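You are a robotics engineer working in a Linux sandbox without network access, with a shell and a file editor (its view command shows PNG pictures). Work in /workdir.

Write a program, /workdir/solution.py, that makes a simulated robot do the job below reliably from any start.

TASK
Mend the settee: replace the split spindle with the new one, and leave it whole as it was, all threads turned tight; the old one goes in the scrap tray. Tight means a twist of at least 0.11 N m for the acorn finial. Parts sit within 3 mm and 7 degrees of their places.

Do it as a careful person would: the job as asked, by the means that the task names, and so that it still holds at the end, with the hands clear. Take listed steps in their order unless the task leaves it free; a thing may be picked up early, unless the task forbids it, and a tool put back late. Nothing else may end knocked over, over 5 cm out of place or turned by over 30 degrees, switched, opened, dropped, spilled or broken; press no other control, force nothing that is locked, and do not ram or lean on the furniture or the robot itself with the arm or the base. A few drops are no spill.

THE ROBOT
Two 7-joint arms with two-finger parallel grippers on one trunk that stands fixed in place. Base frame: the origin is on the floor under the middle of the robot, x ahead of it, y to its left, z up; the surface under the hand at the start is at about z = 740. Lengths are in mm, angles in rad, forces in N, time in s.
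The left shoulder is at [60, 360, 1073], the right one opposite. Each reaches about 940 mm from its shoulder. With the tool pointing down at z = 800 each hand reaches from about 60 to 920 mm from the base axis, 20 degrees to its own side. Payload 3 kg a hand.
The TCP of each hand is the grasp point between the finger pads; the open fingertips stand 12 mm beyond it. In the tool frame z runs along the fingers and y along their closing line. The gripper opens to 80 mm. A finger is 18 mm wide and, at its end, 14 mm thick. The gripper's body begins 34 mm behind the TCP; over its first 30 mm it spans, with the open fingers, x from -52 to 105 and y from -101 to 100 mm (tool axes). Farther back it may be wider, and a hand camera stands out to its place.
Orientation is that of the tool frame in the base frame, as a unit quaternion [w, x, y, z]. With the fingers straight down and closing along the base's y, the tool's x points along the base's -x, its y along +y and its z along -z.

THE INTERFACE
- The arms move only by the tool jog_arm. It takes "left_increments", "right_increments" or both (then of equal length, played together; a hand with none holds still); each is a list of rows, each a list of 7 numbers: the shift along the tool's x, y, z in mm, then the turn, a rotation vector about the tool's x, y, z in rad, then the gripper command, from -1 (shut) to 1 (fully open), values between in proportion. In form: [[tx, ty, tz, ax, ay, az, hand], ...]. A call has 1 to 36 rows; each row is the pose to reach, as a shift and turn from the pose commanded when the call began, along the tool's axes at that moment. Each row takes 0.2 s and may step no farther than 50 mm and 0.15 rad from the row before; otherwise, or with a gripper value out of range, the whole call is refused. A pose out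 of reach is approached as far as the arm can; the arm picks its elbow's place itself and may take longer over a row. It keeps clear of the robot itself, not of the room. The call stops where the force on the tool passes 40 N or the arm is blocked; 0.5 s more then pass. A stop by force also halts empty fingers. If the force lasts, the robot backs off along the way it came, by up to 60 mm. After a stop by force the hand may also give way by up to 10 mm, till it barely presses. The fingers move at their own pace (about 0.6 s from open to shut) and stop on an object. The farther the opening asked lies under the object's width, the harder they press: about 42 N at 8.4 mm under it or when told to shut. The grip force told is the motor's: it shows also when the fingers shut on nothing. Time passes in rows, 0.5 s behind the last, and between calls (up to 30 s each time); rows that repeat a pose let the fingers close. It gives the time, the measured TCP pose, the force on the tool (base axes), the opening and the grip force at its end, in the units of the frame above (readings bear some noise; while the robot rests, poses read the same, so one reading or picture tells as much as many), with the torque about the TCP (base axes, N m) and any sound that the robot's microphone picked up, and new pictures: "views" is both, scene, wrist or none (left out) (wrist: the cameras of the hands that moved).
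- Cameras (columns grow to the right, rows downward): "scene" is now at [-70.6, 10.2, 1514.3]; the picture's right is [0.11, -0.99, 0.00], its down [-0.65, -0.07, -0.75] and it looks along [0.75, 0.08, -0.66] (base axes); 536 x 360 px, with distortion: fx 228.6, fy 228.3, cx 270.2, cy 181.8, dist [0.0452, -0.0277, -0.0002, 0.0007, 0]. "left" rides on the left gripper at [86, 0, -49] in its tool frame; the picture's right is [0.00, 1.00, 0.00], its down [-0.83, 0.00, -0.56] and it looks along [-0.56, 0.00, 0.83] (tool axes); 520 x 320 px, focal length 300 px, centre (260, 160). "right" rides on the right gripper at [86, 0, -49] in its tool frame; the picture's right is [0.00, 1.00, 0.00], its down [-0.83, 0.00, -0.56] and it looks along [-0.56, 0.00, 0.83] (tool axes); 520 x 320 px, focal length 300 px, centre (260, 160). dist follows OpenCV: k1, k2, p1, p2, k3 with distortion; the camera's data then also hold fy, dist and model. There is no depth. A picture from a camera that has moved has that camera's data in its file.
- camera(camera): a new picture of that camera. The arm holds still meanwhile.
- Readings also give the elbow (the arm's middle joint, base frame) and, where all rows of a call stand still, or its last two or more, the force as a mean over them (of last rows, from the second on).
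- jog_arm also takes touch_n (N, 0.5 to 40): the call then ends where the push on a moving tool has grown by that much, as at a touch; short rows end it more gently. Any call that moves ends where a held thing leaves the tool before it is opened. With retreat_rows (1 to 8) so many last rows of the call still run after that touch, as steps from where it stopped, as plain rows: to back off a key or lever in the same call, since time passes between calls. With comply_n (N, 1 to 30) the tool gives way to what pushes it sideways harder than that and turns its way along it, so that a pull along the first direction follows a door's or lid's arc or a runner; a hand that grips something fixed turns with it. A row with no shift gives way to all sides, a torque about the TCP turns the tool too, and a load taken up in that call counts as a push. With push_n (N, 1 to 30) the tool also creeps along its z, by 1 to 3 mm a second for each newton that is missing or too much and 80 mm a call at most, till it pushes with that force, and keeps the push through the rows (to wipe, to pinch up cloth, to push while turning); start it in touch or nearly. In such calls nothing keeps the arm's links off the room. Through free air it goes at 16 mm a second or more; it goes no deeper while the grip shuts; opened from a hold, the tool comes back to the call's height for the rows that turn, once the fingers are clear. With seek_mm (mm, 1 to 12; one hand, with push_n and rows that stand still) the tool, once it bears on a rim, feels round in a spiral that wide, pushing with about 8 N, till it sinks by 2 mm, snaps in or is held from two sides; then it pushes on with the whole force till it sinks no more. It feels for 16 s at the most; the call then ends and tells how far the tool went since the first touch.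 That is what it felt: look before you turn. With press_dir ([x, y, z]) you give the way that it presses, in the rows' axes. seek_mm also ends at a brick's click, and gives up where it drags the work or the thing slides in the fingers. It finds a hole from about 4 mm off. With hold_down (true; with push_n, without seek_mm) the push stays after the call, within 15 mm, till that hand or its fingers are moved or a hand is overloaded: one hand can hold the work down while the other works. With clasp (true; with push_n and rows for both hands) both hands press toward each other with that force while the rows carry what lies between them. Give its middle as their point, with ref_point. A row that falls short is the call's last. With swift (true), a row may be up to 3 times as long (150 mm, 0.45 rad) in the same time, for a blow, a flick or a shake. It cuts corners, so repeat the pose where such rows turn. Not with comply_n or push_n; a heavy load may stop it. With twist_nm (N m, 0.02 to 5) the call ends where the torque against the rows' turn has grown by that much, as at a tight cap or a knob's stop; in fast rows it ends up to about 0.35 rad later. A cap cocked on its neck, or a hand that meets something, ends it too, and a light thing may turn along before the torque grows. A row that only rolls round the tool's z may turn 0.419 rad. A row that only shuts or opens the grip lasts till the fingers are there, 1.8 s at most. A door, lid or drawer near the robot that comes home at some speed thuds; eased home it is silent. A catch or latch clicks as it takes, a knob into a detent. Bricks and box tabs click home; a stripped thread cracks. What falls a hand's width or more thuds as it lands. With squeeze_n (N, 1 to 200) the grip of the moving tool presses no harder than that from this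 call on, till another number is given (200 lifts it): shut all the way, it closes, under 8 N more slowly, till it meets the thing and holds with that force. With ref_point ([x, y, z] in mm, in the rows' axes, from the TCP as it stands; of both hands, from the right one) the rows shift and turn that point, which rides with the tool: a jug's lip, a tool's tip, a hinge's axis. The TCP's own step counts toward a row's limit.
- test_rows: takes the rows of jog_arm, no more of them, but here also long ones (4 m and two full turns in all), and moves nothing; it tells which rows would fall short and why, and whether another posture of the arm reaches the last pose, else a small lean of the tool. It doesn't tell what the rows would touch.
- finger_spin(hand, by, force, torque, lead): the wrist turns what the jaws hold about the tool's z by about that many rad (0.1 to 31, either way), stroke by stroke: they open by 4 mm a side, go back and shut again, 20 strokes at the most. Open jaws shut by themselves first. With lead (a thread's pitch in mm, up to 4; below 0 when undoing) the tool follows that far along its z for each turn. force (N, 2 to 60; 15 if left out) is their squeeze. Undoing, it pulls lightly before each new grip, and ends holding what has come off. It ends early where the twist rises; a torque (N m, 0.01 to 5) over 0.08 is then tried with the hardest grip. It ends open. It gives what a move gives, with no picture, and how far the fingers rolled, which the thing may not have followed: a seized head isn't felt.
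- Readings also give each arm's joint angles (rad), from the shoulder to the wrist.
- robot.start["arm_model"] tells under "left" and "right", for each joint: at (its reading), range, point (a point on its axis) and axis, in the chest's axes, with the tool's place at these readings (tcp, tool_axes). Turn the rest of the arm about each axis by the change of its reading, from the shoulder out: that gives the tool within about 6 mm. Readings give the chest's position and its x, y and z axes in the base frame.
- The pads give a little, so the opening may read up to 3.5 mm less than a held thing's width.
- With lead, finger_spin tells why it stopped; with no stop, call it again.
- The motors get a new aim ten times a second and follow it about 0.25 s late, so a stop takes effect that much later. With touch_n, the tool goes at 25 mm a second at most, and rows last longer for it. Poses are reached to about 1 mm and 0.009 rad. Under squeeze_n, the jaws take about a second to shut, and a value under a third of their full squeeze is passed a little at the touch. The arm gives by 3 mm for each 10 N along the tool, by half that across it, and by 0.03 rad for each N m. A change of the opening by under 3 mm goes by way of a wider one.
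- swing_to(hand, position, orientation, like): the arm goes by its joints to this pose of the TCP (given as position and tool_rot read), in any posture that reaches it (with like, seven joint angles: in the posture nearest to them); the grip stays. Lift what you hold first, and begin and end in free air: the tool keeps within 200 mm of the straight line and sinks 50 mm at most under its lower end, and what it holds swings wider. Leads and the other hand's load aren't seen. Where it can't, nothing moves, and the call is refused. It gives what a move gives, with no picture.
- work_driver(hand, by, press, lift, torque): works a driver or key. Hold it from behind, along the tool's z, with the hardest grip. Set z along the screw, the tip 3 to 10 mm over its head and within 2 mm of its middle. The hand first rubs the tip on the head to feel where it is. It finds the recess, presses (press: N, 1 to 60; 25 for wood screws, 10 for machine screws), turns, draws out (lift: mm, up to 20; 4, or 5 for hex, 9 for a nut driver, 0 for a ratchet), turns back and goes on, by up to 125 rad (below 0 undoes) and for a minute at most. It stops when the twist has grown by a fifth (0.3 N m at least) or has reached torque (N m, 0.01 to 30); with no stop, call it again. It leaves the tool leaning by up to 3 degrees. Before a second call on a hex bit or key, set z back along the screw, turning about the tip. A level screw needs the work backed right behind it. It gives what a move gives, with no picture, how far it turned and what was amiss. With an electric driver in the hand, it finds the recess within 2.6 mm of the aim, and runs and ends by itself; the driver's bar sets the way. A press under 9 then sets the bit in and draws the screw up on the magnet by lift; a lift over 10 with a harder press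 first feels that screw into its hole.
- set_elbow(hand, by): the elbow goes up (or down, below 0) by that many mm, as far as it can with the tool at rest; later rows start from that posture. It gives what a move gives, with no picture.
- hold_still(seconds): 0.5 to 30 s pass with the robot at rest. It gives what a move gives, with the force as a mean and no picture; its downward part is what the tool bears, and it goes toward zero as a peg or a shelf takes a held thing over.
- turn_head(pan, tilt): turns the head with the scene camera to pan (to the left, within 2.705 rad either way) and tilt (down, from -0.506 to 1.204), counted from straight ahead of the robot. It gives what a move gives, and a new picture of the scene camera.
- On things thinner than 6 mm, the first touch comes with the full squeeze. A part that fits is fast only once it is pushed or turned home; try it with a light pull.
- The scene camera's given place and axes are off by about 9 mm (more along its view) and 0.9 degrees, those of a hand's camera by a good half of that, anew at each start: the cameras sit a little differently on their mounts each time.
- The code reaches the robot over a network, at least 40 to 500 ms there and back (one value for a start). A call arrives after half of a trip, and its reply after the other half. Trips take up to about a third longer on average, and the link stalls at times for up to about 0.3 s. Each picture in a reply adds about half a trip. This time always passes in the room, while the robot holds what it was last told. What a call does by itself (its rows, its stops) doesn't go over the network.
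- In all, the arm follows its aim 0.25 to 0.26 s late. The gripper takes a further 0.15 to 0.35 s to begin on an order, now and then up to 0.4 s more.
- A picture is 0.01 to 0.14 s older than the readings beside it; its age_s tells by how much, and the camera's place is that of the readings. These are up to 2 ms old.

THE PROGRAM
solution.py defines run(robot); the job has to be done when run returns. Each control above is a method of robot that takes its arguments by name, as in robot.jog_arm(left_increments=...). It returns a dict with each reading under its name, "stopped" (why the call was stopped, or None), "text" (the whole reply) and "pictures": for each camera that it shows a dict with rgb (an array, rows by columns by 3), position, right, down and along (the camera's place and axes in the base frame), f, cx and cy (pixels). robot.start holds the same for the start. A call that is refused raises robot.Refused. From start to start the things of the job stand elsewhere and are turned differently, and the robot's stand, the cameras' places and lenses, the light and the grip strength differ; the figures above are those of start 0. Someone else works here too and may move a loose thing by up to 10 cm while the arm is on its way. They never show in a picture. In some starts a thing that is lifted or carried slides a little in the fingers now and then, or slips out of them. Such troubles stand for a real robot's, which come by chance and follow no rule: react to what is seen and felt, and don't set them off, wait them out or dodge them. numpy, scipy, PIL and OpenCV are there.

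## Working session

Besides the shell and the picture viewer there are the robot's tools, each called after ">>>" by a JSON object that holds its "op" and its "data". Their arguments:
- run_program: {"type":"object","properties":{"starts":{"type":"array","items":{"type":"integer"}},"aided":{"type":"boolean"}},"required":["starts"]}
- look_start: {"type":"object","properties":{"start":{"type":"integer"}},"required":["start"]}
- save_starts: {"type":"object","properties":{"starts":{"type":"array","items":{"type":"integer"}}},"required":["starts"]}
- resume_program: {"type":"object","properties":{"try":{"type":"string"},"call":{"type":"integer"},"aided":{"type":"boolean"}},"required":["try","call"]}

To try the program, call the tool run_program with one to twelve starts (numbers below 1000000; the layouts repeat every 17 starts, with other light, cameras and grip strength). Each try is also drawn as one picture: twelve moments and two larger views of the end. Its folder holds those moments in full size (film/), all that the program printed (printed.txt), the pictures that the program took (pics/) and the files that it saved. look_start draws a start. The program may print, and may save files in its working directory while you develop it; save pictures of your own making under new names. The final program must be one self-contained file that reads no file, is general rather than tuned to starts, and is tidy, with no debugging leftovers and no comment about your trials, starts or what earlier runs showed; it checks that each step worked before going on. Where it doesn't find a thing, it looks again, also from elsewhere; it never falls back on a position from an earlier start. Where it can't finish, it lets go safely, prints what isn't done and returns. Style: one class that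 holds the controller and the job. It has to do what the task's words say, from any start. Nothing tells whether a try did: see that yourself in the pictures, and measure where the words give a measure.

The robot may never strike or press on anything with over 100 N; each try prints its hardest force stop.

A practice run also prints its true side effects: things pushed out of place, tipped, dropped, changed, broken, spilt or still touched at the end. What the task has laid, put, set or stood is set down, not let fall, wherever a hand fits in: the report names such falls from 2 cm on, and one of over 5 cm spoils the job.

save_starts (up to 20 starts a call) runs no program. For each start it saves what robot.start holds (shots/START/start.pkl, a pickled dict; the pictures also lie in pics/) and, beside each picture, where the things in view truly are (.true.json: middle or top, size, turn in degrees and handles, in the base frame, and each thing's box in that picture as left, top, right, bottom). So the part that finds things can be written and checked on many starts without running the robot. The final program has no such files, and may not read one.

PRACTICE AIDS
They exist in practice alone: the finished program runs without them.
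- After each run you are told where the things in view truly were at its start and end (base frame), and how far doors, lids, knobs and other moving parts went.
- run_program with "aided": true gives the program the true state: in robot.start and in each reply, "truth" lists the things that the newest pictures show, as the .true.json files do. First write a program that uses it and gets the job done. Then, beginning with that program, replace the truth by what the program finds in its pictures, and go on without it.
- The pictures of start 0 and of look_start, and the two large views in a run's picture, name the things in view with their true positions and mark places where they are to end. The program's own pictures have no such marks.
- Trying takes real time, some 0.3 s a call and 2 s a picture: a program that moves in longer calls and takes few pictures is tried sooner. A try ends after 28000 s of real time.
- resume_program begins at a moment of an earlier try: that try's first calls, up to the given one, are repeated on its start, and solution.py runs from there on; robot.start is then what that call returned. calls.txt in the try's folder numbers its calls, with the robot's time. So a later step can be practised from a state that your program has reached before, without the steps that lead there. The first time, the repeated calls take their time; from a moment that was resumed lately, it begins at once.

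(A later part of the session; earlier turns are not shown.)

```bash
cd /workdir; cat src/h_handle.py
```

```text
    def review(self):
        """Look the settee over, and bring the places of its movable parts up to date."""
        views = [self.look_at_settee((30 * self.sign, 0, 130), 340, 0.2 * self.sign, 0.85)]
        if not self.follow_settee(views):
            views = self.look_around(self.where("settee")[:3, 3], 520, (-0.4, 1.0), (0.4, 1.3))
            if not self.follow_settee(views):
                raise RuntimeError("the settee is not to be found")
        views.append(self.look_at_settee((105 * self.sign, -10, 160), 220, 0.8 * self.sign, 0.45))
        play = {"settee": SLID, "crest rail": (0, 0, 3, 0, 0.03, 0), self.bobbin: RISEN,
                self.arm_rest: HINGED, self.finial: RISEN, self.far_finial: RISEN,
                "new spindle": np.add(LEANING, RISEN)}
        play = {name: play[name] for name in play if name in self.fitted()}
        fit = self.refit(views, play)
        if match(fit, self.arm_rest) < 0.5:
            swings = [self.arm_rest_at(swing, 0, 0) for swing in np.arange(-0.24, 1.5, 0.08)]
            self.likeliest(self.arm_rest, [self.where(self.arm_rest), *swings], views, HINGED)
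            fit = self.refit(views, play)
        if match(fit, "settee", "crest rail") < 0.6:
            raise RuntimeError("the settee has moved")
        return fit

    def seat_of(self, name):
        """The point where a part belongs."""
        return apply(self.where("settee"), SEATS.get(name, self.socket)[:3, 3])

    def astray(self, name, point=(0, 0, 0)):
        """How far a point of a fitted part is from its proper place, in the settee's axes."""
        seat = SEATS.get(name, self.socket)
        return apply(self.poses[name], point) - apply(seat, point)

    # ------------------------------------------------------------------------ handling

    def pick_grasp(self, name, poses, opening, costs=0.0, onward=None, hands=None):
        """Choose a hand and one of some tool poses on a thing; gives that in its frame, or None.

        onward(grasp) gives the tool poses that would put it where it is to go, and their costs.
        """
        runs = [[backed(pose, distance) for distance in (HOVER, 30, 0)] for pose in poses]
        grasps, later, totals = inv(self.where(name)) @ np.array(poses), {}, {}
        for hand in hands or self.free_hands():
            rates = self.rate(hand, runs, opening, costs, [name])
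            for k in np.flatnonzero(np.isfinite(rates)):
                kind = hand, tuple(grasps[k, 2, :3].round(2))
                if onward and kind not in later:
                    goals, fees = onward(right_way_up(name, grasps[k]))
                    later[kind] = min(self.rate(hand, descents(goals), opening, fees, [name],
                                                least=3))
                totals[hand, k] = rates[k] + later.get(kind, 0)
        if min(totals.values(), default=np.inf) == np.inf:
            return None
        hand, k = min(totals, key=totals.get)
        self.use(hand)
        return grasps[k]

    def reach_for(self, name, grasp, opening):
        """Bring the open fingers round a thing, with a last look at it on the way."""
        if grasp is None:
            raise RuntimeError(f"no hand can get at the {name}")
        self.grip(opening)
        self.go(backed(self.where(name) @ grasp, HOVER))
        mover = self.parents[name] or name
        spreads = {mover: SLID if mover == "settee" or self.lies(name) else (6, 6, 0, 0, 0, 0)}
        if name == self.arm_rest:
            spreads[name] = HINGED
        fit = self.refit([self.picture()], spreads)
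        if match(fit, mover) < 0.55 or fit.found[name] < 0.35 * fit.expected[name] - 2:
            raise RuntimeError(f"the {name} is not where it was")
        pose = self.where(name) @ grasp
        self.settle(backed(pose, 35))
        if not self.glide(pose, touch_n=5):
            self.bumps.append(pose)
            raise RuntimeError(f"the hand met something on its way to the {name}")

    def take(self, name, *widths):
        """Shut the fingers on a thing, which should hold them apart by one of its widths."""
        self.grip(0)
        if not min(widths) - 4.5 < self.opening(self.hand) < max(widths) + 2:
            raise RuntimeError(f"the fingers did not close on the {name}")
        self.note(name, self.where(name), self.hand)
        self.poses[name] = inv(right_way_up(name, self.grasp_on(name)))
        self.poses[name][1, 3] = 0      # the fingers centre it

    def pick_up(self, name, onward, leans=(0.3, 0.45, 0.6, 0.15), hands=None, makeshift=False):
        """Lift a loose part, in a grasp that suits what comes next; False if there is none.

        A makeshift grasp may take a lying part askew, or a standing one high up.
        """
        place, size = self.where(name), np.ptp(body_of(name), axis=0)
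        widths = (15, size.max()) if makeshift else (size[0],)
        if self.lies(name):
            points, leans = [self.foot_of(name) + 17.5 * UP], (-0.85, -0.7, -0.4, 0, 0.25, 0.45)
            headings = heading_of(place[:3, 2]) + COMPASS[::2 if makeshift else 8]
        else:
            heights = (9, 13) if makeshift else [6 * ("spindle" in name)]
            points, headings = apply(place, np.outer(heights, UP)), COMPASS
        poses = [tool_at(point, *way) for point in points for way in lattice(headings, leans)]
        opening = min(max(widths) + 14, 80)
        costs = (np.tile(0.15 * np.arange(len(leans)), len(points) * len(headings))
                 + self.crowding(name, np.array(poses), opening))
        grasp = self.pick_grasp(name, poses, opening, costs, onward, hands)
        if grasp is not None:
            self.reach_for(name, grasp, opening)
            self.take(name, *widths)
            self.carry(raised(self.aims[self.hand], HOVER + 20))
        return grasp is not None

    def crowding(self, name, poses, opening):
        """Costs of grasps on a loose part, for the unknown things near it, which may be tall.

        Grasps are barred that would meet a low thing, or that close the same way as a failed one.
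        """
        posts = [Piece("clutter", CLUTTER_POST, HIDDEN, frame(place))
                 for place in self.clutter.get(name, ())]
        barred, *close = (hand_gaps(frame(-more * UP) @ poses, opening, posts) < 1
                          for more in (0, 20, 40))
        for bump in self.bumps:
            barred |= ((norm(poses[:, :3, 3] - bump[:3, 3], axis=1) < 25)
                       & (np.abs(poses[:, :3, 1] @ bump[:3, 1]) > 0.95))
        return np.where(barred, np.inf, np.mean(close, axis=0))

    def fetch(self, name, onward, **options):
        """Pick up a loose part; as long as it rests badly for what comes next, move it first."""
        for _ in range(6):
            if self.pick_up(name, onward, **options):
                return
            self.move_aside(name)
        raise RuntimeError(f"there is no good grasp on the {name}")

    def move_aside(self, name):
        """Take a loose part to a free spot; if the settee is in the way, shift that meanwhile."""
        def room(settee):
            foot = apply(inv(settee), self.foot_of(name))
            return norm(np.maximum(np.abs(foot[:2]) - SEAT_HALF, 0))

        spots, place = self.free_spots(name), self.where("settee")
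        onward = partial(self.restings, name, spots[::4])
        while not (self.pick_up(name, onward) or self.pick_up(name, onward, makeshift=True)):
            needed = max(room(self.where("settee")) + 45, 70)
            if needed < 170 and self.foot_of(name)[2] < self.table + 50:
                self.shift_settee(lambda settee: room(settee) > needed, name)
                self.find(name)
            elif name in self.clutter:
                del self.clutter[name]      # it may be flat, or a shadow; the hand will feel it
            else:
                raise RuntimeError(f"no hand can get at the {name}")
        self.set_down(name, spots)
        self.return_settee(place)

    def carry(self, *poses, **options):
        """Glide with a thing in the fingers, and make sure that it is still there."""
        arrived = self.glide(*poses, **options)
        self.check_hold()
        return arrived

    def check_hold(self):
        if self.opening(self.hand) < 9:
            raise RuntimeError(f"the {self.held()[0]} slipped out of the fingers")

    def let_go(self, name, opening, parent=None):
        self.note(name, self.where(name), parent)
        self.grip(opening)
        self.glide(backed(self.aims[self.hand], HOVER))

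    def grasp_on(self, name):
        return inv(self.poses[name])

    def see_in_hand(self, name, view, spreads=None):
        """Measure how the held thing sits in the fingers, and with it what else is asked for."""
        return self.refit([view], {name: GRIPPED, "settee": SLID, **(spreads or {})})

    def restings(self, name, spots, grasp):
        """Tool poses, and costs, that set a part on a spot, upright and easy to retake at best."""
        leans = np.arange(-17, 10) * 0.05
        rests = np.array(FINIAL_TILTS if "finial" in name else [np.pi / 2])
        upright = [tool_at(UP, 0, lean)[2, :3] @ grasp[2, :3] for lean in leans]
        tilts = np.arccos(np.clip(upright, -1, 1))
        off = np.abs(tilts[:, None] - rests)
        costs = (4 * rests + off + 20 * (off > 0.33)).min(1)
        best = costs.argmin()
        poses = touchdowns(name, grasp, lattice(COMPASS[::2], [leans[best]]))
        if tilts[best] > 0.8:
            retakes = [tool_at(18 * UP, heading_of(axis), -0.85)
                       for axis in poses[:, :3, :3] @ grasp[2, :3]]
        else:
            retakes = [tool_at(20 * UP, heading) for heading in COMPASS[::2]]
        runs = [[frame(spot) @ backed(pose, distance) for distance in (HOVER, 0)]
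                for spot in spots for pose in retakes]
        later = np.minimum(self.rate(self.hands_for(self.finial)[0], runs, 42, 0.0, [name]), 5)
        return ([frame(spot) @ pose for spot in spots for pose in poses],
                costs[best] + later + 0.003 * np.arange(len(runs)))

    def set_down(self, name, spots):
        """Set the held part on one of some spots of the table, and see how it has come to rest."""
        poses, costs = self.restings(name, spots, self.grasp_on(name))
        opening = min(self.opening(self.hand) + 15, 80)
        pose = poses[self.choose(descents(poses), opening, costs, without=[name], least=3)]
        self.go(raised(pose, HOVER))
        if not self.carry(raised(pose, 12), touch_n=3):
            raise RuntimeError("something is in the way on the table")
        if self.carry(raised(pose, -8), step=2, touch_n=2.5):
            raise RuntimeError("the table was not felt")
        self.let_go(name, opening)
        if not self.examine(name, self.where(name)):
            self.find(name)

    def seatings(self, name, grasp):
        """Tool poses, and costs, that hold a part at its seat; a finial has to be in line."""
        asides = np.arange(28) * np.pi / 14
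        askew = "finial" in name and grasp[2, 2] > -0.99
        poses = [upright_over(grasp, self.seat_of(name), self.facing() + aside) for aside in asides]
        return poses, np.inf if askew else 0.3 * (1 - np.cos(asides))

    def layings(self, name, grasp):
        """Tool poses, and costs, that lay a part in the tray, flat enough not to fall over."""
        poses = touchdowns(name, grasp, lattice(COMPASS, np.arange(-5, 3) * 0.15))
        steep = np.abs(poses[:, 2, :3] @ grasp[2, :3])
        return (frame(apply(self.where("scrap tray"), 4.5 * UP)) @ poses,
                np.where(steep < 0.62, 2 * steep, np.inf))

    def seating(self, name):
        """The tool pose that seats the held part, with the hand on its present heading."""
        return upright_over(self.grasp_on(name), self.seat_of(name),
                            heading_of(self.aims[self.hand][:3, 1]) - np.pi / 2)

    def bring_over_seat(self, name):
        poses, costs = self.seatings(name, self.grasp_on(name))
        number = self.choose(descents(poses), self.opening(self.hand) + 15, costs, without=[name])
        self.go(raised(poses[number], HOVER))
        self.aim(name, HOVER)

    def aim(self, name, height):
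        """Hold a part over its seat, and see where both are; it may have slid in the fingers."""
        self.check_hold()
        self.settle(raised(self.seating(name), height))
        self.check_hold()
        view = self.picture()
        self.likeliest(name, [raised(self.where(name), -drop) for drop in (0, *range(3, 17, 2))],
                       [view], (1, 0.5, 1, 0, 0, 0))
        if match(self.see_in_hand(name, view), "settee", "crest rail") < 0.55:
            raise RuntimeError("the settee is not where it was")

    def feel_in(self, name):
        """Lower the held spindle into its hole; if it meets the rim, look again and try around."""
        for offset in ((0, 0, 0), (0, 0, 0), *ring(2.5, count=6)[[0, 2, 4, 1, 3, 5]]):
            self.aim(name, TENON + 10)
            pose = frame(offset) @ self.seating(name)
            self.settle(raised(pose, TENON + 7))
            self.carry(raised(pose, -6), step=2, touch_n=13)
            if self.tool(self.hand)[2, 3] < pose[2, 3] + TENON - 4.5:
                return
            self.carry(raised(self.aims[self.hand], 8))
        raise RuntimeError("it did not go into its hole")

    def pull_out(self, name, onward):
        """Draw a spindle up out of the seat."""
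        poses = [tool_at(apply(self.where(name), 6 * UP), self.facing() + aside, lean)
                 for aside, lean in lattice(np.arange(-4, 5) * 0.25, [0.45, 0.6, 0.3])]
        costs = np.tile([0, 0.1, 0.4], 9)
        self.reach_for(name, self.pick_grasp(name, poses, 36, costs, onward), 36)
        self.take(name, 19)
        if not self.comes_away(name):
            raise RuntimeError(f"the {name} does not come out")
        self.carry(raised(self.aims[self.hand], HOVER - 15))

    def move_settee(self, goals):
        """Lift the settee a little by its crest rail, and shift it to the first goal in reach."""
        rail = self.where("crest rail")
        grasps = [tool_at((0, 0, 4), *way) for way in lattice([0, np.pi], [-0.3, -0.45])]
        options = list(product(np.array(goals) @ inv(self.where("settee")), grasps))
        runs = [[backed(rail @ grasp, HOVER), rail @ grasp, move @ rail @ grasp]
                for move, grasp in options]
        costs = np.arange(len(runs)) // len(grasps)
        move, grasp = options[self.choose(runs, 44, costs, without=self.fitted())]
        self.reach_for("crest rail", grasp, 44)
        self.grip(0)
        if not 17 < self.opening(self.hand) < 24:
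            raise RuntimeError("the fingers did not close on the crest rail")
        start, tool = self.aims[self.hand], self.tool(self.hand)
        self.glide(raised(start, 5), raised(move @ start, 5), move @ start, step=4)
        place = self.tool(self.hand) @ inv(tool) @ self.where("settee")
        self.note("settee", frame((*place[:2, 3], self.table), turn(z=heading_of(place[:3, 0]))))
        self.grip(44)
        self.glide(backed(self.aims[self.hand], HOVER))
        self.review()

    def return_settee(self, place):
        corners = body_of("settee")
        if norm(apply(place, corners) - apply(self.where("settee"), corners), axis=1).max() > 20:
            self.move_settee([place])

    def shift_settee(self, suits, over=None):
        """Move the settee to the nearest free place that suits; it may pass over one thing."""
        def cost(goal):
            blocked = (np.abs(apply(inv(goal), clutter)[:, :2]) < SEAT_HALF + 12).all(1).any()
            return norm(apply(goal, corners) - apply(place, corners)) + 1000 * blocked

        place = self.where("settee")
        views = self.look_around(place[:3, 3], 480, (-0.4, 1.2), (0.4, 1.35))
        clutter = self.clutter_around(place[:3, 3], 300, views)
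        corners = lattice([-125, -60, 0, 60, 125], [-56, 0, 56], [10, 70])
        moves = lattice(range(-160, 121, 4), range(-160, 161, 8), np.arange(-3, 4) * 0.05)
        goals = sorted((frame(place[:3, 3] + (x, y, 0), turn(z=a) @ place[:3, :3])
                        for x, y, a in moves), key=cost)
        around = self.others([*self.fitted(), over]) + self.sheet
        free = gaps(np.array([apply(goal, corners) for goal in goals]), 0, around).min(1) > 15
        goals = [goal for goal in compress(goals, free) if suits(goal)]
        if not goals:
            raise RuntimeError("there is no room to move the settee")
        self.move_settee(goals[:1000:40])

    def hands_for(self, finial):
        """The hand on a finial's side of the table, and the other one."""
        across = self.where("settee")[1, 0] * SEATS[finial][0, 3]
        return HANDS if across > 0 else HANDS[::-1]

    def hold_settee(self, finial):
        """Keep the settee from turning along with a finial: the idle hand clasps the other one."""
        worker, self.holder = self.hands_for(finial)
        name = self.far_finial if finial == self.finial else self.finial
        place, post = self.seat_of(name), self.seat_of(finial)
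        ways = lattice([0, -0.25, 0.25], [0.45, 0.3, 0.15])
        poses = [tool_at(self.where(name)[:3, 3], heading_of(post - place) + aside, lean)
                 for aside, lean in ways]
        apart = hand_gaps(poses, 48, [Piece("hand", HAND_SWEEP, HIDDEN, tool_at(post, 0))])
        costs = np.where(apart > 30, -apart / 30, np.inf)
        self.hand = self.holder
        self.reach_for(name, self.pick_grasp(name, poses, 48, costs), 48)
        self.grip(31)
        self.hand = worker

    def release_settee(self):
        if self.holder:
            self.hand = self.holder
            self.grip(48)
            self.glide(backed(self.aims[self.hand], HOVER + 30), touch_n=15)
            self.go(HOMES[self.hand])
            self.hand, self.holder = other_hand(self.hand), None

    def reach_for_finial(self, name):
        poses = [tool_at(self.where(name)[:3, 3], heading) for heading in COMPASS]
        self.reach_for(name, self.pick_grasp(name, poses, 48, hands=self.hands_for(name)[:1]), 48)

    def comes_away(self, name):
        """Whether the part in the fingers lifts without the settee; if not, they go back."""
        start = self.aims[self.hand]
        if self.glide(raised(start, 6 if "finial" in name else TENON + 5), step=2, touch_n=12):
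            self.call("hold_still", seconds=2)
            if self.now[f"{self.hand}_wrist_force"][2] > -LOAD:
                return True
        self.glide(start)
        return False

    def centre_on(self, name):
        """Note that turning a finial has drawn its post under the hand."""
        drift = self.tool(self.hand)[:3, 3] - self.seat_of(name)
        self.note("settee", frame(drift * (1, 1, 0)) @ self.where("settee"))
        self.note(name, self.where("settee") @ raised(SEATS[name], drift[2]), "settee")

    def leave_finial(self, name):
        """Draw back from a finial that was turned, and see how high it stands on its post."""
        self.centre_on(name)
        self.grip(48)
        self.release_settee()
        self.glide(backed(self.aims[self.hand], HOVER))
        view = self.look_at_settee(SEATS[name][:3, 3] * (0.7, 1, 0.75), 270, 0, 0.65)
        if not self.follow_settee([view]) or match(self.refit([view], {name: RISEN}), name) <= 0.5:
            raise RuntimeError(f"the {name} is not seen on its post")
        return self.astray(name)[2]

    def turn_tight(self, name):
        """Run a finial down its thread in quick strokes, then turn it slowly till it is tight."""
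        self.hold_settee(name)
        for _ in range(14):
            if self.wrist() > WOUND - 0.5 or self.grips[self.hand] > -1:
                self.regrip(-WOUND)
            if self.roll(WOUND - self.wrist(), twist_nm=0.07):
                continue
            if self.wrist() > WOUND - 0.4:
                self.regrip(WOUND - 1.5)
            twists = []
            while len(twists) < 2 or (len(twists) < 8 and np.mean(twists[-2:]) > 0.05):
                self.roll(0.065)
                twists.append(self.now[f"{self.hand}_ft_torque"][2])
                if twists[-1] > 2 * TIGHT or (len(twists) > 3 and np.mean(twists[-3:]) > TIGHT):
                    if self.leave_finial(name) > 1.5:
                        raise RuntimeError("it is tight but not screwed home")
                    return
        raise RuntimeError("it does not get tight")

    def arm_rest_at(self, swing, lift=None, tilt=None):
        """A pose of the arm rest on its post; by default, one that clears the spindle's tip."""
        lift = np.interp(swing, (0.6, 0.8), (10.5, 4)) if lift is None else lift
        tilt = np.interp(swing, (0.6, 0.8), (0.044, 0)) if tilt is None else tilt
        return self.where("settee") @ raised(SEATS[self.arm_rest], lift) @ frame(
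            R=turn(z=self.sign * swing) @ turn(x=-tilt))

    def swing(self):
        return self.sign * heading_of(self.poses[self.arm_rest][:3, 0])

    def swing_arm_rest(self, goal):
        """Take the arm rest, lift it and swing it round its post; gives the grasp on it."""
        def path():
            return np.array([self.arm_rest_at(first, tilt=0),
                             *map(self.arm_rest_at, np.linspace(first, goal, 10))])

        first = self.swing()
        spindles = [name for name in self.fitted() if "spindle" in name]
        grasps = [tool_at((0, -out, 7 + 2 * lean), np.pi / 2, lean) for out, lean in
                  ((72, 0.2), (76, 0.1), (70, 0.3), (79, 0), (70, 0.42), (62, 0.42), (60, 0.55))]
        poses = self.where(self.arm_rest) @ np.array(grasps)
        clear = hand_gaps(poses, 44, self.pieces(spindles)) > 1
        costs = np.where(clear, 0.1 * np.arange(len(grasps)), np.inf)
        runs = [[backed(pose, HOVER), *path() @ grasp] for pose, grasp in zip(poses, grasps)]
        grasp = grasps[self.choose(runs, 44, costs, without=[self.arm_rest, *spindles])]
        self.reach_for(self.arm_rest, grasp, 44)
        self.settle(self.where(self.arm_rest) @ grasp)
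        self.take(self.arm_rest, 26)
        if not self.carry(*path() @ grasp, step=7, touch_n=9):
            raise RuntimeError("the arm rest is stuck")
        self.poses[self.bobbin] = raised(SEATS[self.bobbin], 10.5 * (goal == 0))
        self.poses["crest rail"] = SEATS["crest rail"] @ frame(5 * UP, turn(y=-0.04 * self.sign))
        return grasp
```

```bash
cd /workdir; cat src/i_steps.py
```

```text
    # ------------------------------------------------------------------------ the steps

    def bring_near(self):
        """If a finial is out of reach from above, shift the settee by as little as will do."""
        def farthest(place):
            ways = [self.from_shoulder(self.hands_for(name)[0], apply(place, SEATS[name][:3, 3]))
                    for name in (self.finial, self.far_finial)]
            return max(norm(way[:2]) for way in ways)

        if farthest(self.where("settee")) > REACH:
            self.shift_settee(lambda place: farthest(place) < REACH - 15)
        if farthest(self.where("settee")) > REACH:
            raise RuntimeError("a finial is still out of reach")

    def ease_far_finial(self):
        """A little play at this end lets the crest rail tilt."""
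        self.bring_near()
        self.reach_for_finial(self.far_finial)
        self.hold_settee(self.far_finial)
        for _ in range(1 if self.astray(self.far_finial)[2] > 0.7 else 2):
            self.regrip(WOUND)
            self.roll(-2 * WOUND)
        if self.leave_finial(self.far_finial) < 1.2:
            raise RuntimeError("it did not come loose")

    def unscrew(self, name):
        """Undo a finial stroke by stroke, till a light pull brings it away."""
        self.reach_for_finial(name)
        self.hold_settee(name)
        rise = self.astray(name)[2]
        while rise < 12:
            self.regrip(WOUND)
            self.roll(-2 * WOUND)
            rise += PITCH * WOUND / np.pi
            if rise > 6.5 and self.comes_away(name):
                self.centre_on(name)
                self.note(name, self.where(name), self.hand)
                self.release_settee()
                self.carry(raised(self.aims[self.hand], 30))
                return
        raise RuntimeError(f"the {name} does not come off")

    def take_finial_off(self):
        name = self.finial
        if self.parents[name] is None:
            self.find(name)
            if self.foot_of(name)[2] > self.table + 50 or self.in_tray(name):
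                self.move_aside(name)
        elif self.held():
            self.set_down(name, self.free_spots(name))
        else:
            self.bring_near()
            spots = self.free_spots(name)
            self.unscrew(name)
            self.set_down(name, spots)

    def swing_arm_rest_out(self):
        self.review()
        if self.swing() < SWUNG - 0.15:
            grasp = self.swing_arm_rest(SWUNG)
            self.carry(self.arm_rest_at(SWUNG, 0) @ grasp, step=2, touch_n=4)
            self.let_go(self.arm_rest, 44, "settee")
            if match(self.review(), self.arm_rest) < 0.5 or self.swing() < SWUNG - 0.15:
                raise RuntimeError("it does not stand aside")

    def scrap_split_spindle(self):
        name = "split spindle"
        if self.failures:
            self.find("scrap tray")
        if self.parents[name] == "settee":
            self.pull_out(name, partial(self.layings, name))
        elif not self.held():
            self.find(name)
            if not self.in_tray(name):
                self.fetch(name, partial(self.layings, name))
        if self.held():
            self.lay_in_tray(name)
            if not (self.examine(name, self.where(name)) and self.in_tray(name)):
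                raise RuntimeError("it is not seen in the tray")

    def in_tray(self, name):
        return (np.abs(change(self.where("scrap tray"), self.where(name))[:2]) < (58, 43)).all()

    def lay_in_tray(self, name):
        poses, costs = self.layings(name, self.grasp_on(name))
        opening = min(self.opening(self.hand) + 15, 80)
        pose = poses[self.choose(descents(poses), opening, costs, without=[name], least=3)]
        self.go(raised(pose, HOVER + 40))
        self.check_hold()
        tray = self.where("scrap tray")
        if not self.follow_tray([self.picture()]):
            raise RuntimeError("the tray is not where it was")
        pose = frame((self.where("scrap tray") - tray)[:3, 3]) @ pose
        self.carry(raised(pose, 35))
        self.carry(raised(pose, -4), touch_n=2)
        if self.tool(self.hand)[2, 3] > pose[2, 3] + 10:
            raise RuntimeError("something is in the way at the tray")
        self.note(name, self.where(name))
        self.grip(opening)
        self.glide(raised(self.aims[self.hand], HOVER + 20))

    def fit_new_spindle(self):
        name = "new spindle"
        if self.held() and self.failures > 2:
            self.set_down(name, self.free_spots(name))
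        elif self.parents[name] is None and self.failures:
            self.find(name)
        if self.parents[name] is None:
            self.fetch(name, partial(self.seatings, name))
        elif not self.held() and self.astray(name)[2] > 2.5:
            self.pull_out(name, partial(self.seatings, name))
        if self.held():
            self.bring_over_seat(name)
            self.feel_in(name)
            self.let_go(name, 36, "settee")
            self.poses[name] = self.socket.copy()
        if match(self.review(), name) < 0.4 or self.astray(name)[2] > 2.5:
            raise RuntimeError("it does not stand in the seat")

    def swing_arm_rest_home(self):
        if self.parents["new spindle"] != "settee":
            self.swing_arm_rest_out()
            self.fit_new_spindle()
        grasp = self.swing_arm_rest(0)
        self.see_in_hand(self.arm_rest, self.picture(), {"new spindle": LEANING})
        grasp = inv(self.poses[self.arm_rest])
        self.settle(self.arm_rest_at(0) @ grasp)
        self.carry(self.arm_rest_at(0, tilt=0) @ grasp, self.arm_rest_at(0, -2, 0) @ grasp,
                   step=2, touch_n=6)
        self.let_go(self.arm_rest, 44, "settee")
        self.poses[self.bobbin] = SEATS[self.bobbin].copy()
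        self.review()
        if norm(self.astray(self.arm_rest, (0, -80, 0))) > 3.2:
            raise RuntimeError("it does not sit on the spindle")

    def press_rail_down(self):
        end = np.array([105 * self.sign, 0, 0])
        if self.astray("crest rail", end)[2] > 1.2:
            poses = [self.where("crest rail") @ tool_at((78 * self.sign, 0, 27), heading, lean)
                     for heading in (0, np.pi) for lean in (0, -0.2, 0.2)]
            grasp = self.pick_grasp("crest rail", poses, 0, 0.5 * np.array([0, 1, 1, 0, 1, 1]))
            self.reach_for("crest rail", grasp, 0)
            above = self.aims[self.hand]
            self.glide(raised(above, -20), step=3, touch_n=10)
            self.glide(raised(above, 45))
            self.poses["crest rail"] = SEATS["crest rail"].copy()
            self.grip(48)
            self.review()
            if self.astray("crest rail", end)[2] > 2:
                raise RuntimeError("it stays up")

    def put_finial_on(self):
        name = self.finial
        if self.held():
            self.set_down(name, self.free_spots(name))
        elif self.parents[name] is None and self.failures:
            self.find(name)
        if self.parents[name] is None:
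            self.bring_near()
            self.fetch(name, partial(self.seatings, name), leans=[0],
                       hands=self.hands_for(name)[:1])
        elif self.failures % 2:
            self.reach_for_finial(name)
        else:
            self.unscrew(name)
        if self.held():
            self.set_on_post(name)
        self.turn_tight(name)

    def set_on_post(self, name):
        """Lower the held finial onto its post, and start it on its thread with one full stroke."""
        taken = self.poses[name].copy()
        self.bring_over_seat(name)
        self.aim(name, 22)
        slid = change(taken, self.poses[name])
        if norm(slid[:2]) > 4 or slid[2] < -11 or norm(slid[3:]) > 0.07:
            raise RuntimeError("it sits badly in the fingers")
        self.poses[name] = frame((taken[0, 3], 0, self.poses[name][2, 3]), taken[:3, :3])
        self.roll(-WOUND - self.wrist(), 0)
        pose = self.seating(name)
        self.settle(raised(pose, 14))
        if self.carry(pose, step=2, touch_n=4):
            raise RuntimeError("the post was not felt")
        self.roll(WOUND - self.wrist())
        if self.comes_away(name):
            raise RuntimeError("its thread did not catch")
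        self.note(name, self.where(name), "settee")
        self.grip(40)
        self.glide(raised(self.aims[self.hand], min(slid[2], 0)))

    def tighten_far_finial(self):
        self.review()
        self.bring_near()
        self.reach_for_finial(self.far_finial)
        self.turn_tight(self.far_finial)

    def put_settee_back(self):
        self.return_settee(self.first_place)

    def inspect(self):
        fit = self.review()
        for name in (self.finial, self.far_finial, "crest rail", self.bobbin, self.arm_rest,
                     "new spindle"):
            if (self.parents[name] != "settee" or fit.found[name] < 0.3 * fit.expected[name]
                    or norm(self.astray(name, body_of(name).mean(0))) > 3):
                raise RuntimeError(f"the {name} is not in its place")

    def stand_down(self):
        """Set down whatever is still held, and take the hand clear."""
        for name in self.held():
            self.set_down(name, self.free_spots(name))
        self.go(HOMES[self.hand])

    # ------------------------------------------------------------------------ the whole job

    def withdraw(self):
        """Draw the hand back from whatever it was at; a loose part that it holds comes along."""
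        self.release_settee()
        for name in self.held():
            at_seat = norm(self.where(name)[:3, 3] - self.seat_of(name)) < 15
            if name != self.arm_rest and self.opening(self.hand) < 9:
                self.give_up_for_lost(name)
            elif name == self.arm_rest or (at_seat and not self.comes_away(name)):
                self.note(name, self.where(name), "settee")
        if self.held():
            self.glide(raised(self.aims[self.hand], HOVER), touch_n=8)
        else:
            self.grip(min(max(self.opening(self.hand) + 16, 36), 48))
            self.glide(backed(self.aims[self.hand], HOVER), touch_n=8)

    def give_up_for_lost(self, name):
        """Note that a part has fallen, to somewhere about below its last place."""
        self.note(name, frame((*self.where(name)[:2, 3], self.table), turn(y=np.pi / 2)))

    def take_stock(self):
        """Look the settee over: a part may have come off it, or have fallen back into its place."""
        needs = {name: (0.2, -3) for name in (self.finial, "split spindle", "new spindle")
                 if name in self.fitted()}
        for name, rise in ((self.finial, 7), ("split spindle", 0), ("new spindle", 0)):
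            off_seat = norm((self.foot_of(name) - self.seat_of(name))[:2])
            if self.parents[name] is None and off_seat < 20:
                seat = self.where("settee") @ SEATS.get(name, self.socket)
                self.note(name, raised(seat, rise), "settee")
                needs[name] = (0.5, 3)
        fit = self.review()
        for name, (share, more) in needs.items():
            if fit.found[name] < share * fit.expected[name] + more:
                self.give_up_for_lost(name)

    def attempt(self, text, step):
        """Carry out a step, with fresh looks and other choices after any trouble."""
        for self.failures in range(ATTEMPTS):
            try:
                if self.failures:
                    self.withdraw()
                if self.failures and step not in (self.survey, self.withdraw, self.stand_down):
                    self.take_stock()
                step()
                return True
            except (RuntimeError, ValueError, self.robot.Refused) as trouble:
                print(f"Trying to {text}: {trouble}")
        return False

    def mend(self):
        steps = self.steps()
        while steps and self.attempt(*steps[0]):
            del steps[0]
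        if steps:
            self.attempt("let go", self.withdraw)
        undone = [text for text, _ in steps]
        if not self.attempt("take the hands clear", self.stand_down):
            undone.append("take the hands clear")
        print("Not done: " + "; ".join(undone) if undone else "The settee is mended.")

    def steps(self):
        return [("find the parts", self.survey),
                ("ease the far finial", self.ease_far_finial),
                ("take the near finial off", self.take_finial_off),
                ("swing the arm rest aside", self.swing_arm_rest_out),
                ("put the split spindle in the scrap tray", self.scrap_split_spindle),
                ("fit the new spindle", self.fit_new_spindle),
                ("put the arm rest back", self.swing_arm_rest_home),
                ("press the crest rail down", self.press_rail_down),
                ("screw the near finial on", self.put_finial_on),
                ("tighten the far finial", self.tighten_far_finial),
                ("put the settee back", self.put_settee_back),
                ("check the settee", self.inspect)]


def run(robot):
    Mender(robot).mend()
```

```bash
cd /workdir; cat src/e_arm.py src/f_control.py
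```

```text
# ---------------------------------------------------------------------------- the arms

HANDS = ("left", "right")
CAMERA_AT, CAMERA_DIP = np.array([86.0, 0.0, -49.0]), 0.9725    # the dip with the fingers down
PALM = np.vstack([lattice([-14, 14], np.linspace(-89, 89, 11), [-48, -70, -91], [14]),
                  lattice([-39], [-6, 6], [-52, -72], [13]),
                  lattice([0], [-62, 62], [-128], [34]),
                  [(90, 0, -58, 24), (55, 0, -65, 20), (0, 0, -135, 50), (0, 0, -210, 55)]])
FINGER = np.array([(-3, 7, 5, 7), (3, 7, 5, 7), (0, 9, -6, 10), (0, 12, -17, 12), (0, 14, -28, 13)])
HAND_BULK = (plank((-12, 12), (-55, 55), (-34, 12)), plank((-52, 112), (-30, 30), (-110, -34)),
             plank((-30, 30), (-103, 103), (-165, -34)), lathe((-330, 65), (-100, 65)))
FOREARM_RADII = (65, 65, 65, 65, 56, 52, 52)     # five balls from elbow to wrist, two beside that
TRUNK = plank((-300, 95), (-320, 320), (0, 1120))
HAND_SWEEP = lathe((-300, 120), (12, 120))      # the room that a hand needs to roll in


def other_hand(hand):
    return HANDS[hand == "left"]


def hand_balls(opening):
    """Balls (x, y, z, radius) that cover a hand, in its tool frame."""
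    finger = FINGER + (0, opening / 2, 0, 0)
    return np.vstack([PALM, finger, finger * (1, -1, 1, 1)])


def balls_of(pieces):
    """Balls that cover turned pieces."""
    return np.array([(*apply(piece.pose, (0, 0, z)), r) for piece in pieces
                     for r, _, z in piece.shape.rings[:, 0]]).reshape(-1, 4)


def gaps(centres, radii, pieces):
    """How far each ball stays from the nearest piece."""
    nearest = np.full(centres.shape[:-1], np.inf)
    for piece in pieces:
        low, high, rounding = piece.shape.low, piece.shape.high, piece.shape.rounding
        out = np.abs(apply(inv(piece.pose), centres) - (low + high) / 2) - (high - low) / 2
        aside = norm(np.maximum(out[..., :2] + rounding, 0), axis=-1) - rounding
        nearest = np.minimum(nearest, np.hypot(np.maximum(aside, 0), np.maximum(out[..., 2], 0)))
    return nearest - radii


def hand_gaps(poses, opening, pieces):
    """How far a hand stays from some pieces, in each of some tool poses."""
    balls = hand_balls(opening)
    centres = np.array([apply(pose, balls[:, :3]) for pose in poses])
    return gaps(centres, balls[:, 3], pieces).min(1)


def hand_pieces(pose):
    return [Piece("hand", shape, HIDDEN, pose) for shape in HAND_BULK]


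def viewpoint(target, distance, heading, dip):
    """The tool pose whose camera looks at a point along a heading, so far below the horizon."""
    along = turn(z=heading) @ (np.cos(dip), 0, -np.sin(dip))
    return tool_at(target - distance * along, heading, CAMERA_DIP - dip) @ frame(-CAMERA_AT)


def rolls(angle, lead, grip):
    """Rows that roll the tool about its z and go along it by the lead with each turn."""
    return [[0, 0, lead * a / (2 * np.pi), 0, 0, a, grip]
            for a in np.linspace(0, angle, int(abs(angle) / 0.415) + 2)[1:]]


def forward(model, q):
    """Joint points, joint axes and tool poses for a batch of joint angles (chest frame)."""
    R, t = np.tile(np.eye(3), (len(q), 1, 1)), np.zeros((len(q), 3))
    points, axes = [], []
    for j, (point, axis) in enumerate(zip(np.array(model["point"]), unit(model["axis"]))):
        points.append(R @ point + t)
        axes.append(R @ axis)
        R = R @ Rotation.from_rotvec(np.outer(q[:, j] - model["at"][j], axis)).as_matrix()
        t = points[-1] - R @ point
    tools = np.tile(np.eye(4), (len(q), 1, 1))
    tools[:, :3, :3], tools[:, :3, 3] = R @ np.array(model["tool_axes"]).T, R @ model["tcp"] + t
    return np.stack(points, 1), np.stack(axes, 1), tools


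def inverse(model, poses):
    """Elbow-up joint angles for a batch of tool poses (chest frame), and their ease.

    The ease is the angle left to the nearest limit or singular posture; -1 out of reach.
    """
    low, high = np.array(model["range"]).T
    bearing = heading_of((poses[:, :3, 3] - model["point"][0]).T)
    heading = heading_of(poses[:, :2, 1].T) - np.pi / 2
    sense, middle = np.sign(model["axis"][0][2]), (low[6] + high[6]) / 2
    q = np.tile([0.0, 0.2, 0.0, 1.7, 0.0, 1.2, 0.0], (len(poses), 1))
    q[:, 0], q[:, 6] = bearing * sense, middle + wrap((bearing - heading) * sense - middle)
    for step in range(36):
        points, axes, tools = forward(model, q)
        twist = Rotation.from_matrix(poses[:, :3, :3] @ tools[:, :3, :3].transpose(0, 2, 1))
        error = np.hstack([(poses - tools)[:, :3, 3] / 400, twist.as_rotvec()])
        J = np.concatenate([np.cross(axes, tools[:, None, :3, 3] - points) / 400, axes], 2)
        solver = J @ inv(J.transpose(0, 2, 1) @ J + 1e-3 * np.eye(6))
        pull = -q * [0.0, 0.0, 0.5, 0.0, 0.08, 0.0, 0.0] * (step < 28)
        move = pull + np.einsum("nji,ni->nj", solver, error - np.einsum("nji,nj->ni", J, pull))
        q = np.clip(q + np.clip(move, -0.3, 0.3), low + 0.05, high - 0.05)
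    low[3], high[3], low[5] = 0.5, 2.88, 0.12
    ease = np.minimum(q - low, high - q).min(1)
    return q, np.where(norm(error, axis=1) < 3e-3, ease, -1)


# ---------------------------------------------------------------------------- the job

TABLE = 740.0
HOMES = {hand: tool_at((400, -500 * sign, 1160), 0.85 * sign) for hand, sign in SIDES.items()}
HOVER = 60          # the hand waits this far from a grasp while it takes its last look
CLUTTER = 40        # the height allowed for things on the table that are not in the model
BERTH = 28          # the room kept around everything while travelling
REACH = 775         # from the shoulder, with the fingers straight down over a finial
WOUND = 2.55        # the wrist rolls this far to either side in a stroke
TIGHT = 0.135       # N m, with a margin over the twist that the finials need
LOAD = 1.8          # N, far more than a loose part weighs and less than half of the settee
ATTEMPTS = 6        # at each step
SWUNG = 0.9         # the arm rest stands aside by this angle
BYPASS = np.array([(*(corner * (SEAT_HALF + margin)), height)       # ways round the settee
                   for corner in lattice([-1, 0, 1], [-1, 0, 1]) if corner.any()
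                   for margin, height in ((60, 285), (90, 205), (150, 145))])

# Spreads: how far a thing may be from where it is thought to be (shifts, then turns).
SLID = (6, 6, 0, 0, 0, 0.04)
RISEN = (0, 0, 3, 0, 0, 0)
HINGED = (0.5, 0.5, 2, 0.05, 0.02, 0.1)
LEANING = (0.5, 0.5, 0, 0.02, 0.02, 0)
GRIPPED = (2, 0.3, 2, 0, 0.03, 0)
MOUNT = (4, 4, 4, 0.01, 0.01, 0.01)


class Mender:
    """The controller of both arms, a model of the things on the table, and the job."""

    def __init__(self, robot):
        self.robot, self.now = robot, robot.start
        self.arms = robot.start["arm_model"]
        self.aims = {hand: self.tool(hand) for hand in HANDS}
        self.grips = {hand: 1.0 for hand in HANDS}
        self.hand = "right"         # the one that is at work
        self.holder = None          # the other one, while it holds the settee down
        self.table = TABLE
        self.poses = {}             # of each known thing on its parent, and of the cameras' mounts
        self.parents = {}           # for each known thing: "settee", a hand, or None for the table
        self.sign = 0               # the side of the split spindle
        self.arm_rest = self.bobbin = self.finial = self.far_finial = self.socket = None
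        self.first_place = None     # where the settee belongs
        self.failures = 0           # of the step under way; each makes the choices more varied
        self.chance = np.random.default_rng(0)
        self.sheet = []             # the instruction sheet behind the work, as an obstacle
        self.clutter = {}           # for each loose part, the places of unknown things near it
        self.bumps = []             # grasps on the way to which the hand met something

    # ------------------------------------------------------------------------ moving

    def call(self, control, **arguments):
        self.now = getattr(self.robot, control)(**arguments)
        return self.now["stopped"]

    def tool(self, hand):
        w, x, y, z = self.now[f"{hand}_tool_rot"]
        return frame(self.now[f"{hand}_position"], Rotation.from_quat([x, y, z, w]).as_matrix())

    def opening(self, hand):
        return self.now[f"{hand}_opening"]

    def chest(self):
        return frame(self.now["chest position"], np.transpose(self.now["chest axes"]))

    def from_shoulder(self, hand, point):
        return point - apply(self.chest(), self.arms[hand]["point"][0])

    def solve(self, hand, poses):
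        return inverse(self.arms[hand], inv(self.chest()) @ np.reshape(poses, (-1, 4, 4)))

    def play(self, rows, **options):
        """Run rows of the working hand; False if they were stopped or fell short."""
        hand = self.hand
        stopped = self.call("jog_arm", **{f"{hand}_increments": np.array(rows).tolist()}, **options)
        arrived = not stopped and "out of reach" not in self.now["text"]
        self.aims[hand] = self.aims[hand] @ nudge(rows[-1][:6]) if arrived else self.tool(hand)
        self.grips[hand] = rows[-1][6]
        return arrived

    def glide(self, *poses, step=30, **options):
        """Move the tool in straight lines through the poses; False if it was stopped."""
        path = [self.aims[self.hand]]
        for pose in poses:
            start, move = path[-1], change(path[-1], pose)
            count = int(max(norm(move[:3]), norm(move[3:]) * 250) / step) + 1
            path += [start @ nudge(move * k / count) for k in range(1, count + 1)]
        return all(self.play([[*change(self.aims[self.hand], pose), self.grips[self.hand]]
                              for pose in path[first:first + 36]], **options)
                   for first in range(1, len(path), 36))

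    def settle(self, pose):
        """Move to a pose, and work off what the arm falls short by."""
        for _ in range(4):
            if not self.glide(pose, step=15):
                raise RuntimeError("the hand was stopped on its way")
            error = change(pose, self.tool(self.hand))
            if norm(error[:3]) < 0.6 and norm(error[3:]) < 0.006:
                return
            self.aims[self.hand] = pose @ nudge(0.6 * error)

    def grip(self, opening):
        self.play([[0, 0, 0, 0, 0, 0, opening / 40 - 1]])

    def wrist(self):
        """How far the wrist is rolled about the tool's z, from the middle of its range."""
        model = self.arms[self.hand]
        sense = np.sign(np.dot(model["axis"][6], model["tool_axes"][2]))
        return sense * (self.now[f"{self.hand}_joint angles"][6] - np.mean(model["range"][6]))

    def roll(self, angle, lead=PITCH, **options):
        """Turn the shut fingers clockwise, following a thread; False if that was stopped."""
        return self.play(rolls(angle, lead, -1), **options)

    def regrip(self, wrist):
        """Loosen the fingers round a finial, wind the wrist to an angle, and shut them again."""
        rows = [[0, 0, 0, 0, 0, 0, 0]] + rolls(wrist - self.wrist(), 0, 0)
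        if not self.play(rows + [[*rows[-1][:6], -1]]) or not 23 < self.opening(self.hand) < 30:
            raise RuntimeError("the fingers did not close on the finial")

    def room(self, hand, q, balls, obstacles):
        """The tool poses at some joint angles, and the gap of each ball of the hand and forearm."""
        points, axes, tools = forward(self.arms[hand], q)
        forearm = np.hstack([np.linspace(points[:, 3], points[:, 5], 5, axis=1),
                             points[:, 5:6] + axes[:, 5:6] * [[-78], [78]]])
        forearm, tools = apply(self.chest(), forearm), self.chest() @ tools
        centres = balls[:, :3] @ tools[:, :3, :3].transpose(0, 2, 1) + tools[:, None, :3, 3]
        radii = np.append(balls[:, 3], FOREARM_RADII)
        return tools, gaps(np.hstack([centres, forearm]), radii, obstacles)

    def rate(self, hand, options, opening, costs, without=(), clutter=0, least=1.5, switch=0.2):
        """The costs of options, each a run of tool poses; infinite where the hand can't follow."""
        options = np.array(options)
        count, length = options.shape[:2]
        q, ease = self.solve(hand, options)
        ease = ease.reshape(count, length).min(1)
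        smooth = (np.abs(np.diff(q.reshape(count, length, 7), axis=1)) < 1.3).all((1, 2))
        able = (ease > 0.12) & smooth
        effort = np.full(count, np.inf)
        if able.any():
            gap = self.room(hand, q[np.repeat(able, length)], hand_balls(opening),
                            self.obstacles(hand, without, clutter))[1].reshape(able.sum(), -1)
            tight = (np.clip(1 - gap / (least + 20), 0, 1) ** 3).sum(1) / length
            strain = np.clip(1 - ease[able] / 0.6, 0, 1) ** 2
            effort[able] = np.where(gap.min(1) > least, tight + 3 * strain, np.inf)
        across = np.maximum(SIDES[hand] * options[:, -1, 1, 3] - 100, 0) / 150
        return (costs + effort + across + switch * (hand != self.hand)
                + 0.4 * self.failures * self.chance.random(count))

    def choose(self, options, opening, costs=0.0, hands=None, **limits):
        """Put the hand to work that has the cheapest option, and give that option's number."""
        hands = hands or self.free_hands()
        totals = np.array([self.rate(hand, options, opening, costs, **limits) for hand in hands])
        if not np.isfinite(totals).any():
            raise RuntimeError("no hand can get there")
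        which, number = np.unravel_index(totals.argmin(), totals.shape)
        self.use(hands[which])
        return number

    def waypoints(self, goal):
        """The tool's pose, a goal, and poses that the journey between them may pass through."""
        ends, settee = [self.tool(self.hand), goal], self.poses.get("settee", np.eye(4))
        poses = ends + [tool_at((480, -150 * SIDES[self.hand], 1170), 0)]
        for end in ends:
            away = [end[:3, 3] - settee[:3, 3], -self.from_shoulder(self.hand, end[:3, 3])]
            slants = unit(unit(np.multiply(away, (1, 1, 0))) + UP)
            poses += [frame(distance * way) @ end for distance in (50, 130, 250)
                      for way in (UP, -end[:3, 2], *slants)]
        if not self.held():
            return poses + [HOMES[self.hand]]
        places = apply(settee, BYPASS)
        return poses + [frame(place, end[:3, :3]) for end in ends for place in places]

    def carry_costs(self, starts, ends):
        """The risk in carrying a part between places: far, high and over the settee are worse."""
        way = apply(inv(self.where("settee")), np.linspace(starts, ends, 20))
        over = (np.abs(way[..., :2]) < SEAT_HALF + 28).all(-1)
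        return norm(ends - starts, axis=-1) / 200 * (way[..., 2] / 150 + 8 * over).mean(0)

    def route(self, goal):
        """Joint angles and tool poses to swing through, clear of everything, up to a goal."""
        hand, poses = self.hand, np.array(self.waypoints(goal))
        held = [piece._replace(pose=inv(poses[0]) @ piece.pose)
                for piece in self.pieces(self.held())]
        balls = np.vstack([hand_balls(self.opening(hand)), balls_of(held)])
        obstacles = self.obstacles(hand, self.held(), CLUTTER)
        q, ease = self.solve(hand, poses)
        if ease[1] < 0:
            raise RuntimeError("the place is out of reach")
        q[0] = self.now[f"{hand}_joint angles"]
        margins = self.room(hand, q, balls, obstacles)[1].min(1) - 2
        usable = (ease > 0.1) & (margins > min(*margins[:2], BERTH))
        usable[:2] = True
        poses, q, needs = poses[usable], q[usable], np.minimum(margins[usable], BERTH)
        needs[2:] = BERTH

        @lru_cache(None)
        def leg(a, b):
            way = np.linspace(q[a], q[b], int(np.abs(q[a] - q[b]).max() / 0.05) + 8)
            tools, gap = self.room(hand, way, balls, obstacles)
            return tools[:, :3, 3], gap.min(1)

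        def passable(widening, berth, a, b):
            path, gap = leg(a, b)
            need = np.minimum(needs[a] + widening * norm(path - path[0], axis=1),
                              needs[b] + widening * norm(path - path[-1], axis=1))
            bulge = norm(path - np.linspace(path[0], path[-1], len(path)), axis=1).max()
            return ((gap >= np.minimum(need, berth)).all() and bulge < 180
                    and path[:, 2].min() > path[[0, -1], 2].min() - 35)

        places = poses[:, :3, 3]
        costs = norm(q[:, None] - q, axis=2) + norm(places[:, None] - places, axis=2) / 200 + 1
        if held:
            costs += self.carry_costs(places[:, None], places)
        for widening, berth in ((0.08, BERTH), (0.025, BERTH), (0, BERTH), (0, BERTH / 2)):
            way = cheapest_way(costs, partial(passable, widening, berth))
            if way:
                return [(q[k], poses[k]) for k in way[1:]]
        raise RuntimeError("there is no free way for the arm")

    def go(self, goal):
        """Travel to a pose in free air."""
        if (np.abs(change(self.tool(self.hand), goal)) < (1, 1, 1, 0.01, 0.01, 0.01)).all():
            return
        for q, pose in self.route(goal):
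            x, y, z, w = Rotation.from_matrix(pose[:3, :3]).as_quat().tolist()
            stopped = self.call("swing_to", hand=self.hand, position=pose[:3, 3].tolist(),
                                orientation=[w, x, y, z], like=q.tolist())
            self.aims[self.hand] = self.tool(self.hand)
            if stopped:
                raise RuntimeError(stopped)

    def free_hands(self):
        return [self.hand] if self.holder or self.held() else HANDS

    def use(self, hand):
        """Change over to a hand, if the other one is free to go home."""
        if hand != self.hand and hand in self.free_hands():
            self.go(HOMES[self.hand])
            self.hand = hand

    # ------------------------------------------------------------------------ the model

    def base_of(self, parent, poses):
        return self.tool(parent) if parent in HANDS else poses.get(parent, np.eye(4))

    def where(self, name, poses=None):
        poses = poses or self.poses
        return self.base_of(self.parents[name], poses) @ poses[name]

    def note(self, name, pose, parent=None):
        """Record a thing's pose (base frame), and what it moves with."""
        self.poses[name], self.parents[name] = inv(self.base_of(parent, self.poses)) @ pose, parent

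    def held(self):
        return [name for name, parent in self.parents.items() if parent == self.hand]

    def fitted(self):
        return ["settee"] + [name for name, parent in self.parents.items() if parent == "settee"]

    def pieces(self, names, poses=None):
        places = {name: self.where(name, poses) for name in names}
        return [Piece(name, shape, paint, place @ offset) for name, place in places.items()
                for shape, paint, offset in PARTS[name]]

    def others(self, names, poses=None):
        return self.pieces([name for name in self.parents if name not in names], poses)

    def obstacles(self, hand, without=(), clutter=0):
        """The known things, the table, the trunk, the other hand and the unknown room around."""
        wide, tall = (-3000, 3000), (0, self.table + 255)
        blocks = [TRUNK, plank(wide, wide, (0, self.table + clutter) if self.parents else tall)]
        if self.parents:
            corners = vertices(self.others([]))
            low, high = corners.min(0), corners.max(0)
            blocks.append(plank((high[0] + (160 if self.sheet else 75), 3000), wide, tall))
            for margin, heights in ((200, (0, self.table + 110)), (400, tall)):
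                blocks += [plank(wide, (high[1] + margin, 3000), heights),
                           plank(wide, (-3000, low[1] - margin), heights)]
        other = self.tool(other_hand(hand)) if hand == self.hand else HOMES[self.hand]
        return (self.others(without) + self.sheet + hand_pieces(other)
                + [Piece("room", block, HIDDEN, np.eye(4)) for block in blocks])

    # ------------------------------------------------------------------------ looking

    def picture(self, camera=None):
        camera = camera or self.hand
        picture, blinds = self.robot.camera(camera=camera)["pictures"][camera], []
        if camera in HANDS:
            span = self.opening(camera) / 2 + np.array([-2, 32])
            blinds = [Piece("finger", plank((-12, 12), side * span, (-45, 14)), HIDDEN,
                            self.tool(camera)) for side in (-1, 1)]
        if self.holder:
            blinds += hand_pieces(self.tool(other_hand(camera)))
        return make_view(f"{camera} camera", picture, blinds)

    def look(self, target, distance, heading, dip):
        """A picture of a point, from as near to the wished viewpoint as the hand gets."""
        tweaks = lattice([0, 0.3, 0.7], [0, -0.4, 0.4, -0.9, 0.9, -1.5, 1.5],
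                         [0, -0.2, -0.55, 0.25, 0.55])
        poses = [viewpoint(target, distance * (1 + far), heading + aside,
                           np.clip(dip + down, 0.15, 1.5)) for far, aside, down in tweaks]
        eyes = np.array([apply(pose, CAMERA_AT) for pose in poses])
        hidden = first_hits(eyes, target - eyes, self.others(self.held()))[1] < 0.8
        costs = np.abs(tweaks) @ (2, 1, 2) + 1.5 * hidden
        self.go(poses[self.choose([[pose] for pose in poses], self.opening(self.hand), costs,
                                  without=self.held(), clutter=CLUTTER, least=BERTH, switch=20)])
        view = self.picture()
        return view._replace(blinds=view.blinds + [piece._replace(paint=HIDDEN)
                                                   for piece in self.pieces(self.held())])

    def look_around(self, target, distance, *angles):
        """Pictures from (heading, dip) pairs, the headings counted from the arm's own bearing."""
        bearing = heading_of(self.from_shoulder(self.hand, target))
        return [self.look(target, distance, bearing + aside, dip) for aside, dip in angles]

    def mounted(self, views, poses=None):
        poses = poses or self.poses
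        return [view._replace(pose=view.pose @ poses[view.camera]) for view in views]

    def refit(self, views, spreads, reaches=(14, 7, 4, 2)):
        """Correct the poses of things, or the mounts of cameras, by some views."""
        table = np.array(list(spreads.values()), float)
        absent = [name for name in self.held() if name not in spreads]

        def corrected(x):
            moves, poses = np.zeros_like(table), dict(self.poses)
            moves[table > 0] = x
            for name, move in zip(spreads, moves):
                T = poses[name]
                poses[name] = (T @ nudge(move) if self.parents.get(name) == "settee"
                               else frame(T[:3, 3] + move[:3], turn(*move[3:]) @ T[:3, :3]))
            return poses

        def build(x):
            poses = corrected(x)
            return self.others(absent, poses), self.mounted(views, poses)

        fit = fit_model(build, table[table > 0], reaches)
        self.poses = corrected(fit.x)
        return fit

    def likeliest(self, name, poses, views, spread):
        """Put a thing in the pose from which it fits some views best; the first one is favoured."""
        shares = []
        for pose in poses:
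            self.note(name, pose, self.parents[name])
            shares.append(match(self.refit(views, {name: spread}, (5, 2)), name))
        shares[0] += 0.15
        self.note(name, poses[np.argmax(shares)], self.parents[name])

    def search(self, views, marks, places, turns, without, count=1):
        return peaks(self.mounted(views), marks, places, turns,
                     self.others([*without, *self.held()]), count)

    def table_places(self, step):
        places = lattice(np.arange(260, 940, step), np.arange(-520, 520, step), [self.table])
        return places[gaps(places, 0, self.sheet) > 0]

    def overviews(self):
        """Fresh pictures: of the whole table, of parts of it, and of what is under the settee."""
        for hand in sorted(HANDS, key=lambda hand: hand != self.hand):
            self.use(hand)
            self.go(HOMES[self.hand])
        yield [self.picture(camera) for camera in ("scene", *HANDS)]
        for x, y in ((700, 0), (600, -250), (600, 250), (420, 0)):
            self.use("left" if y > 0 else "right")
            yield self.look_around(np.array([x, y, self.table]), 480, (-0.5, 1.1), (0.5, 1.3))
        if self.parents:
            yield [self.look_at_settee((0, 0, 15), 330, aside, 0.35) for aside in (-0.6, 0.6, 1.3)]
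```

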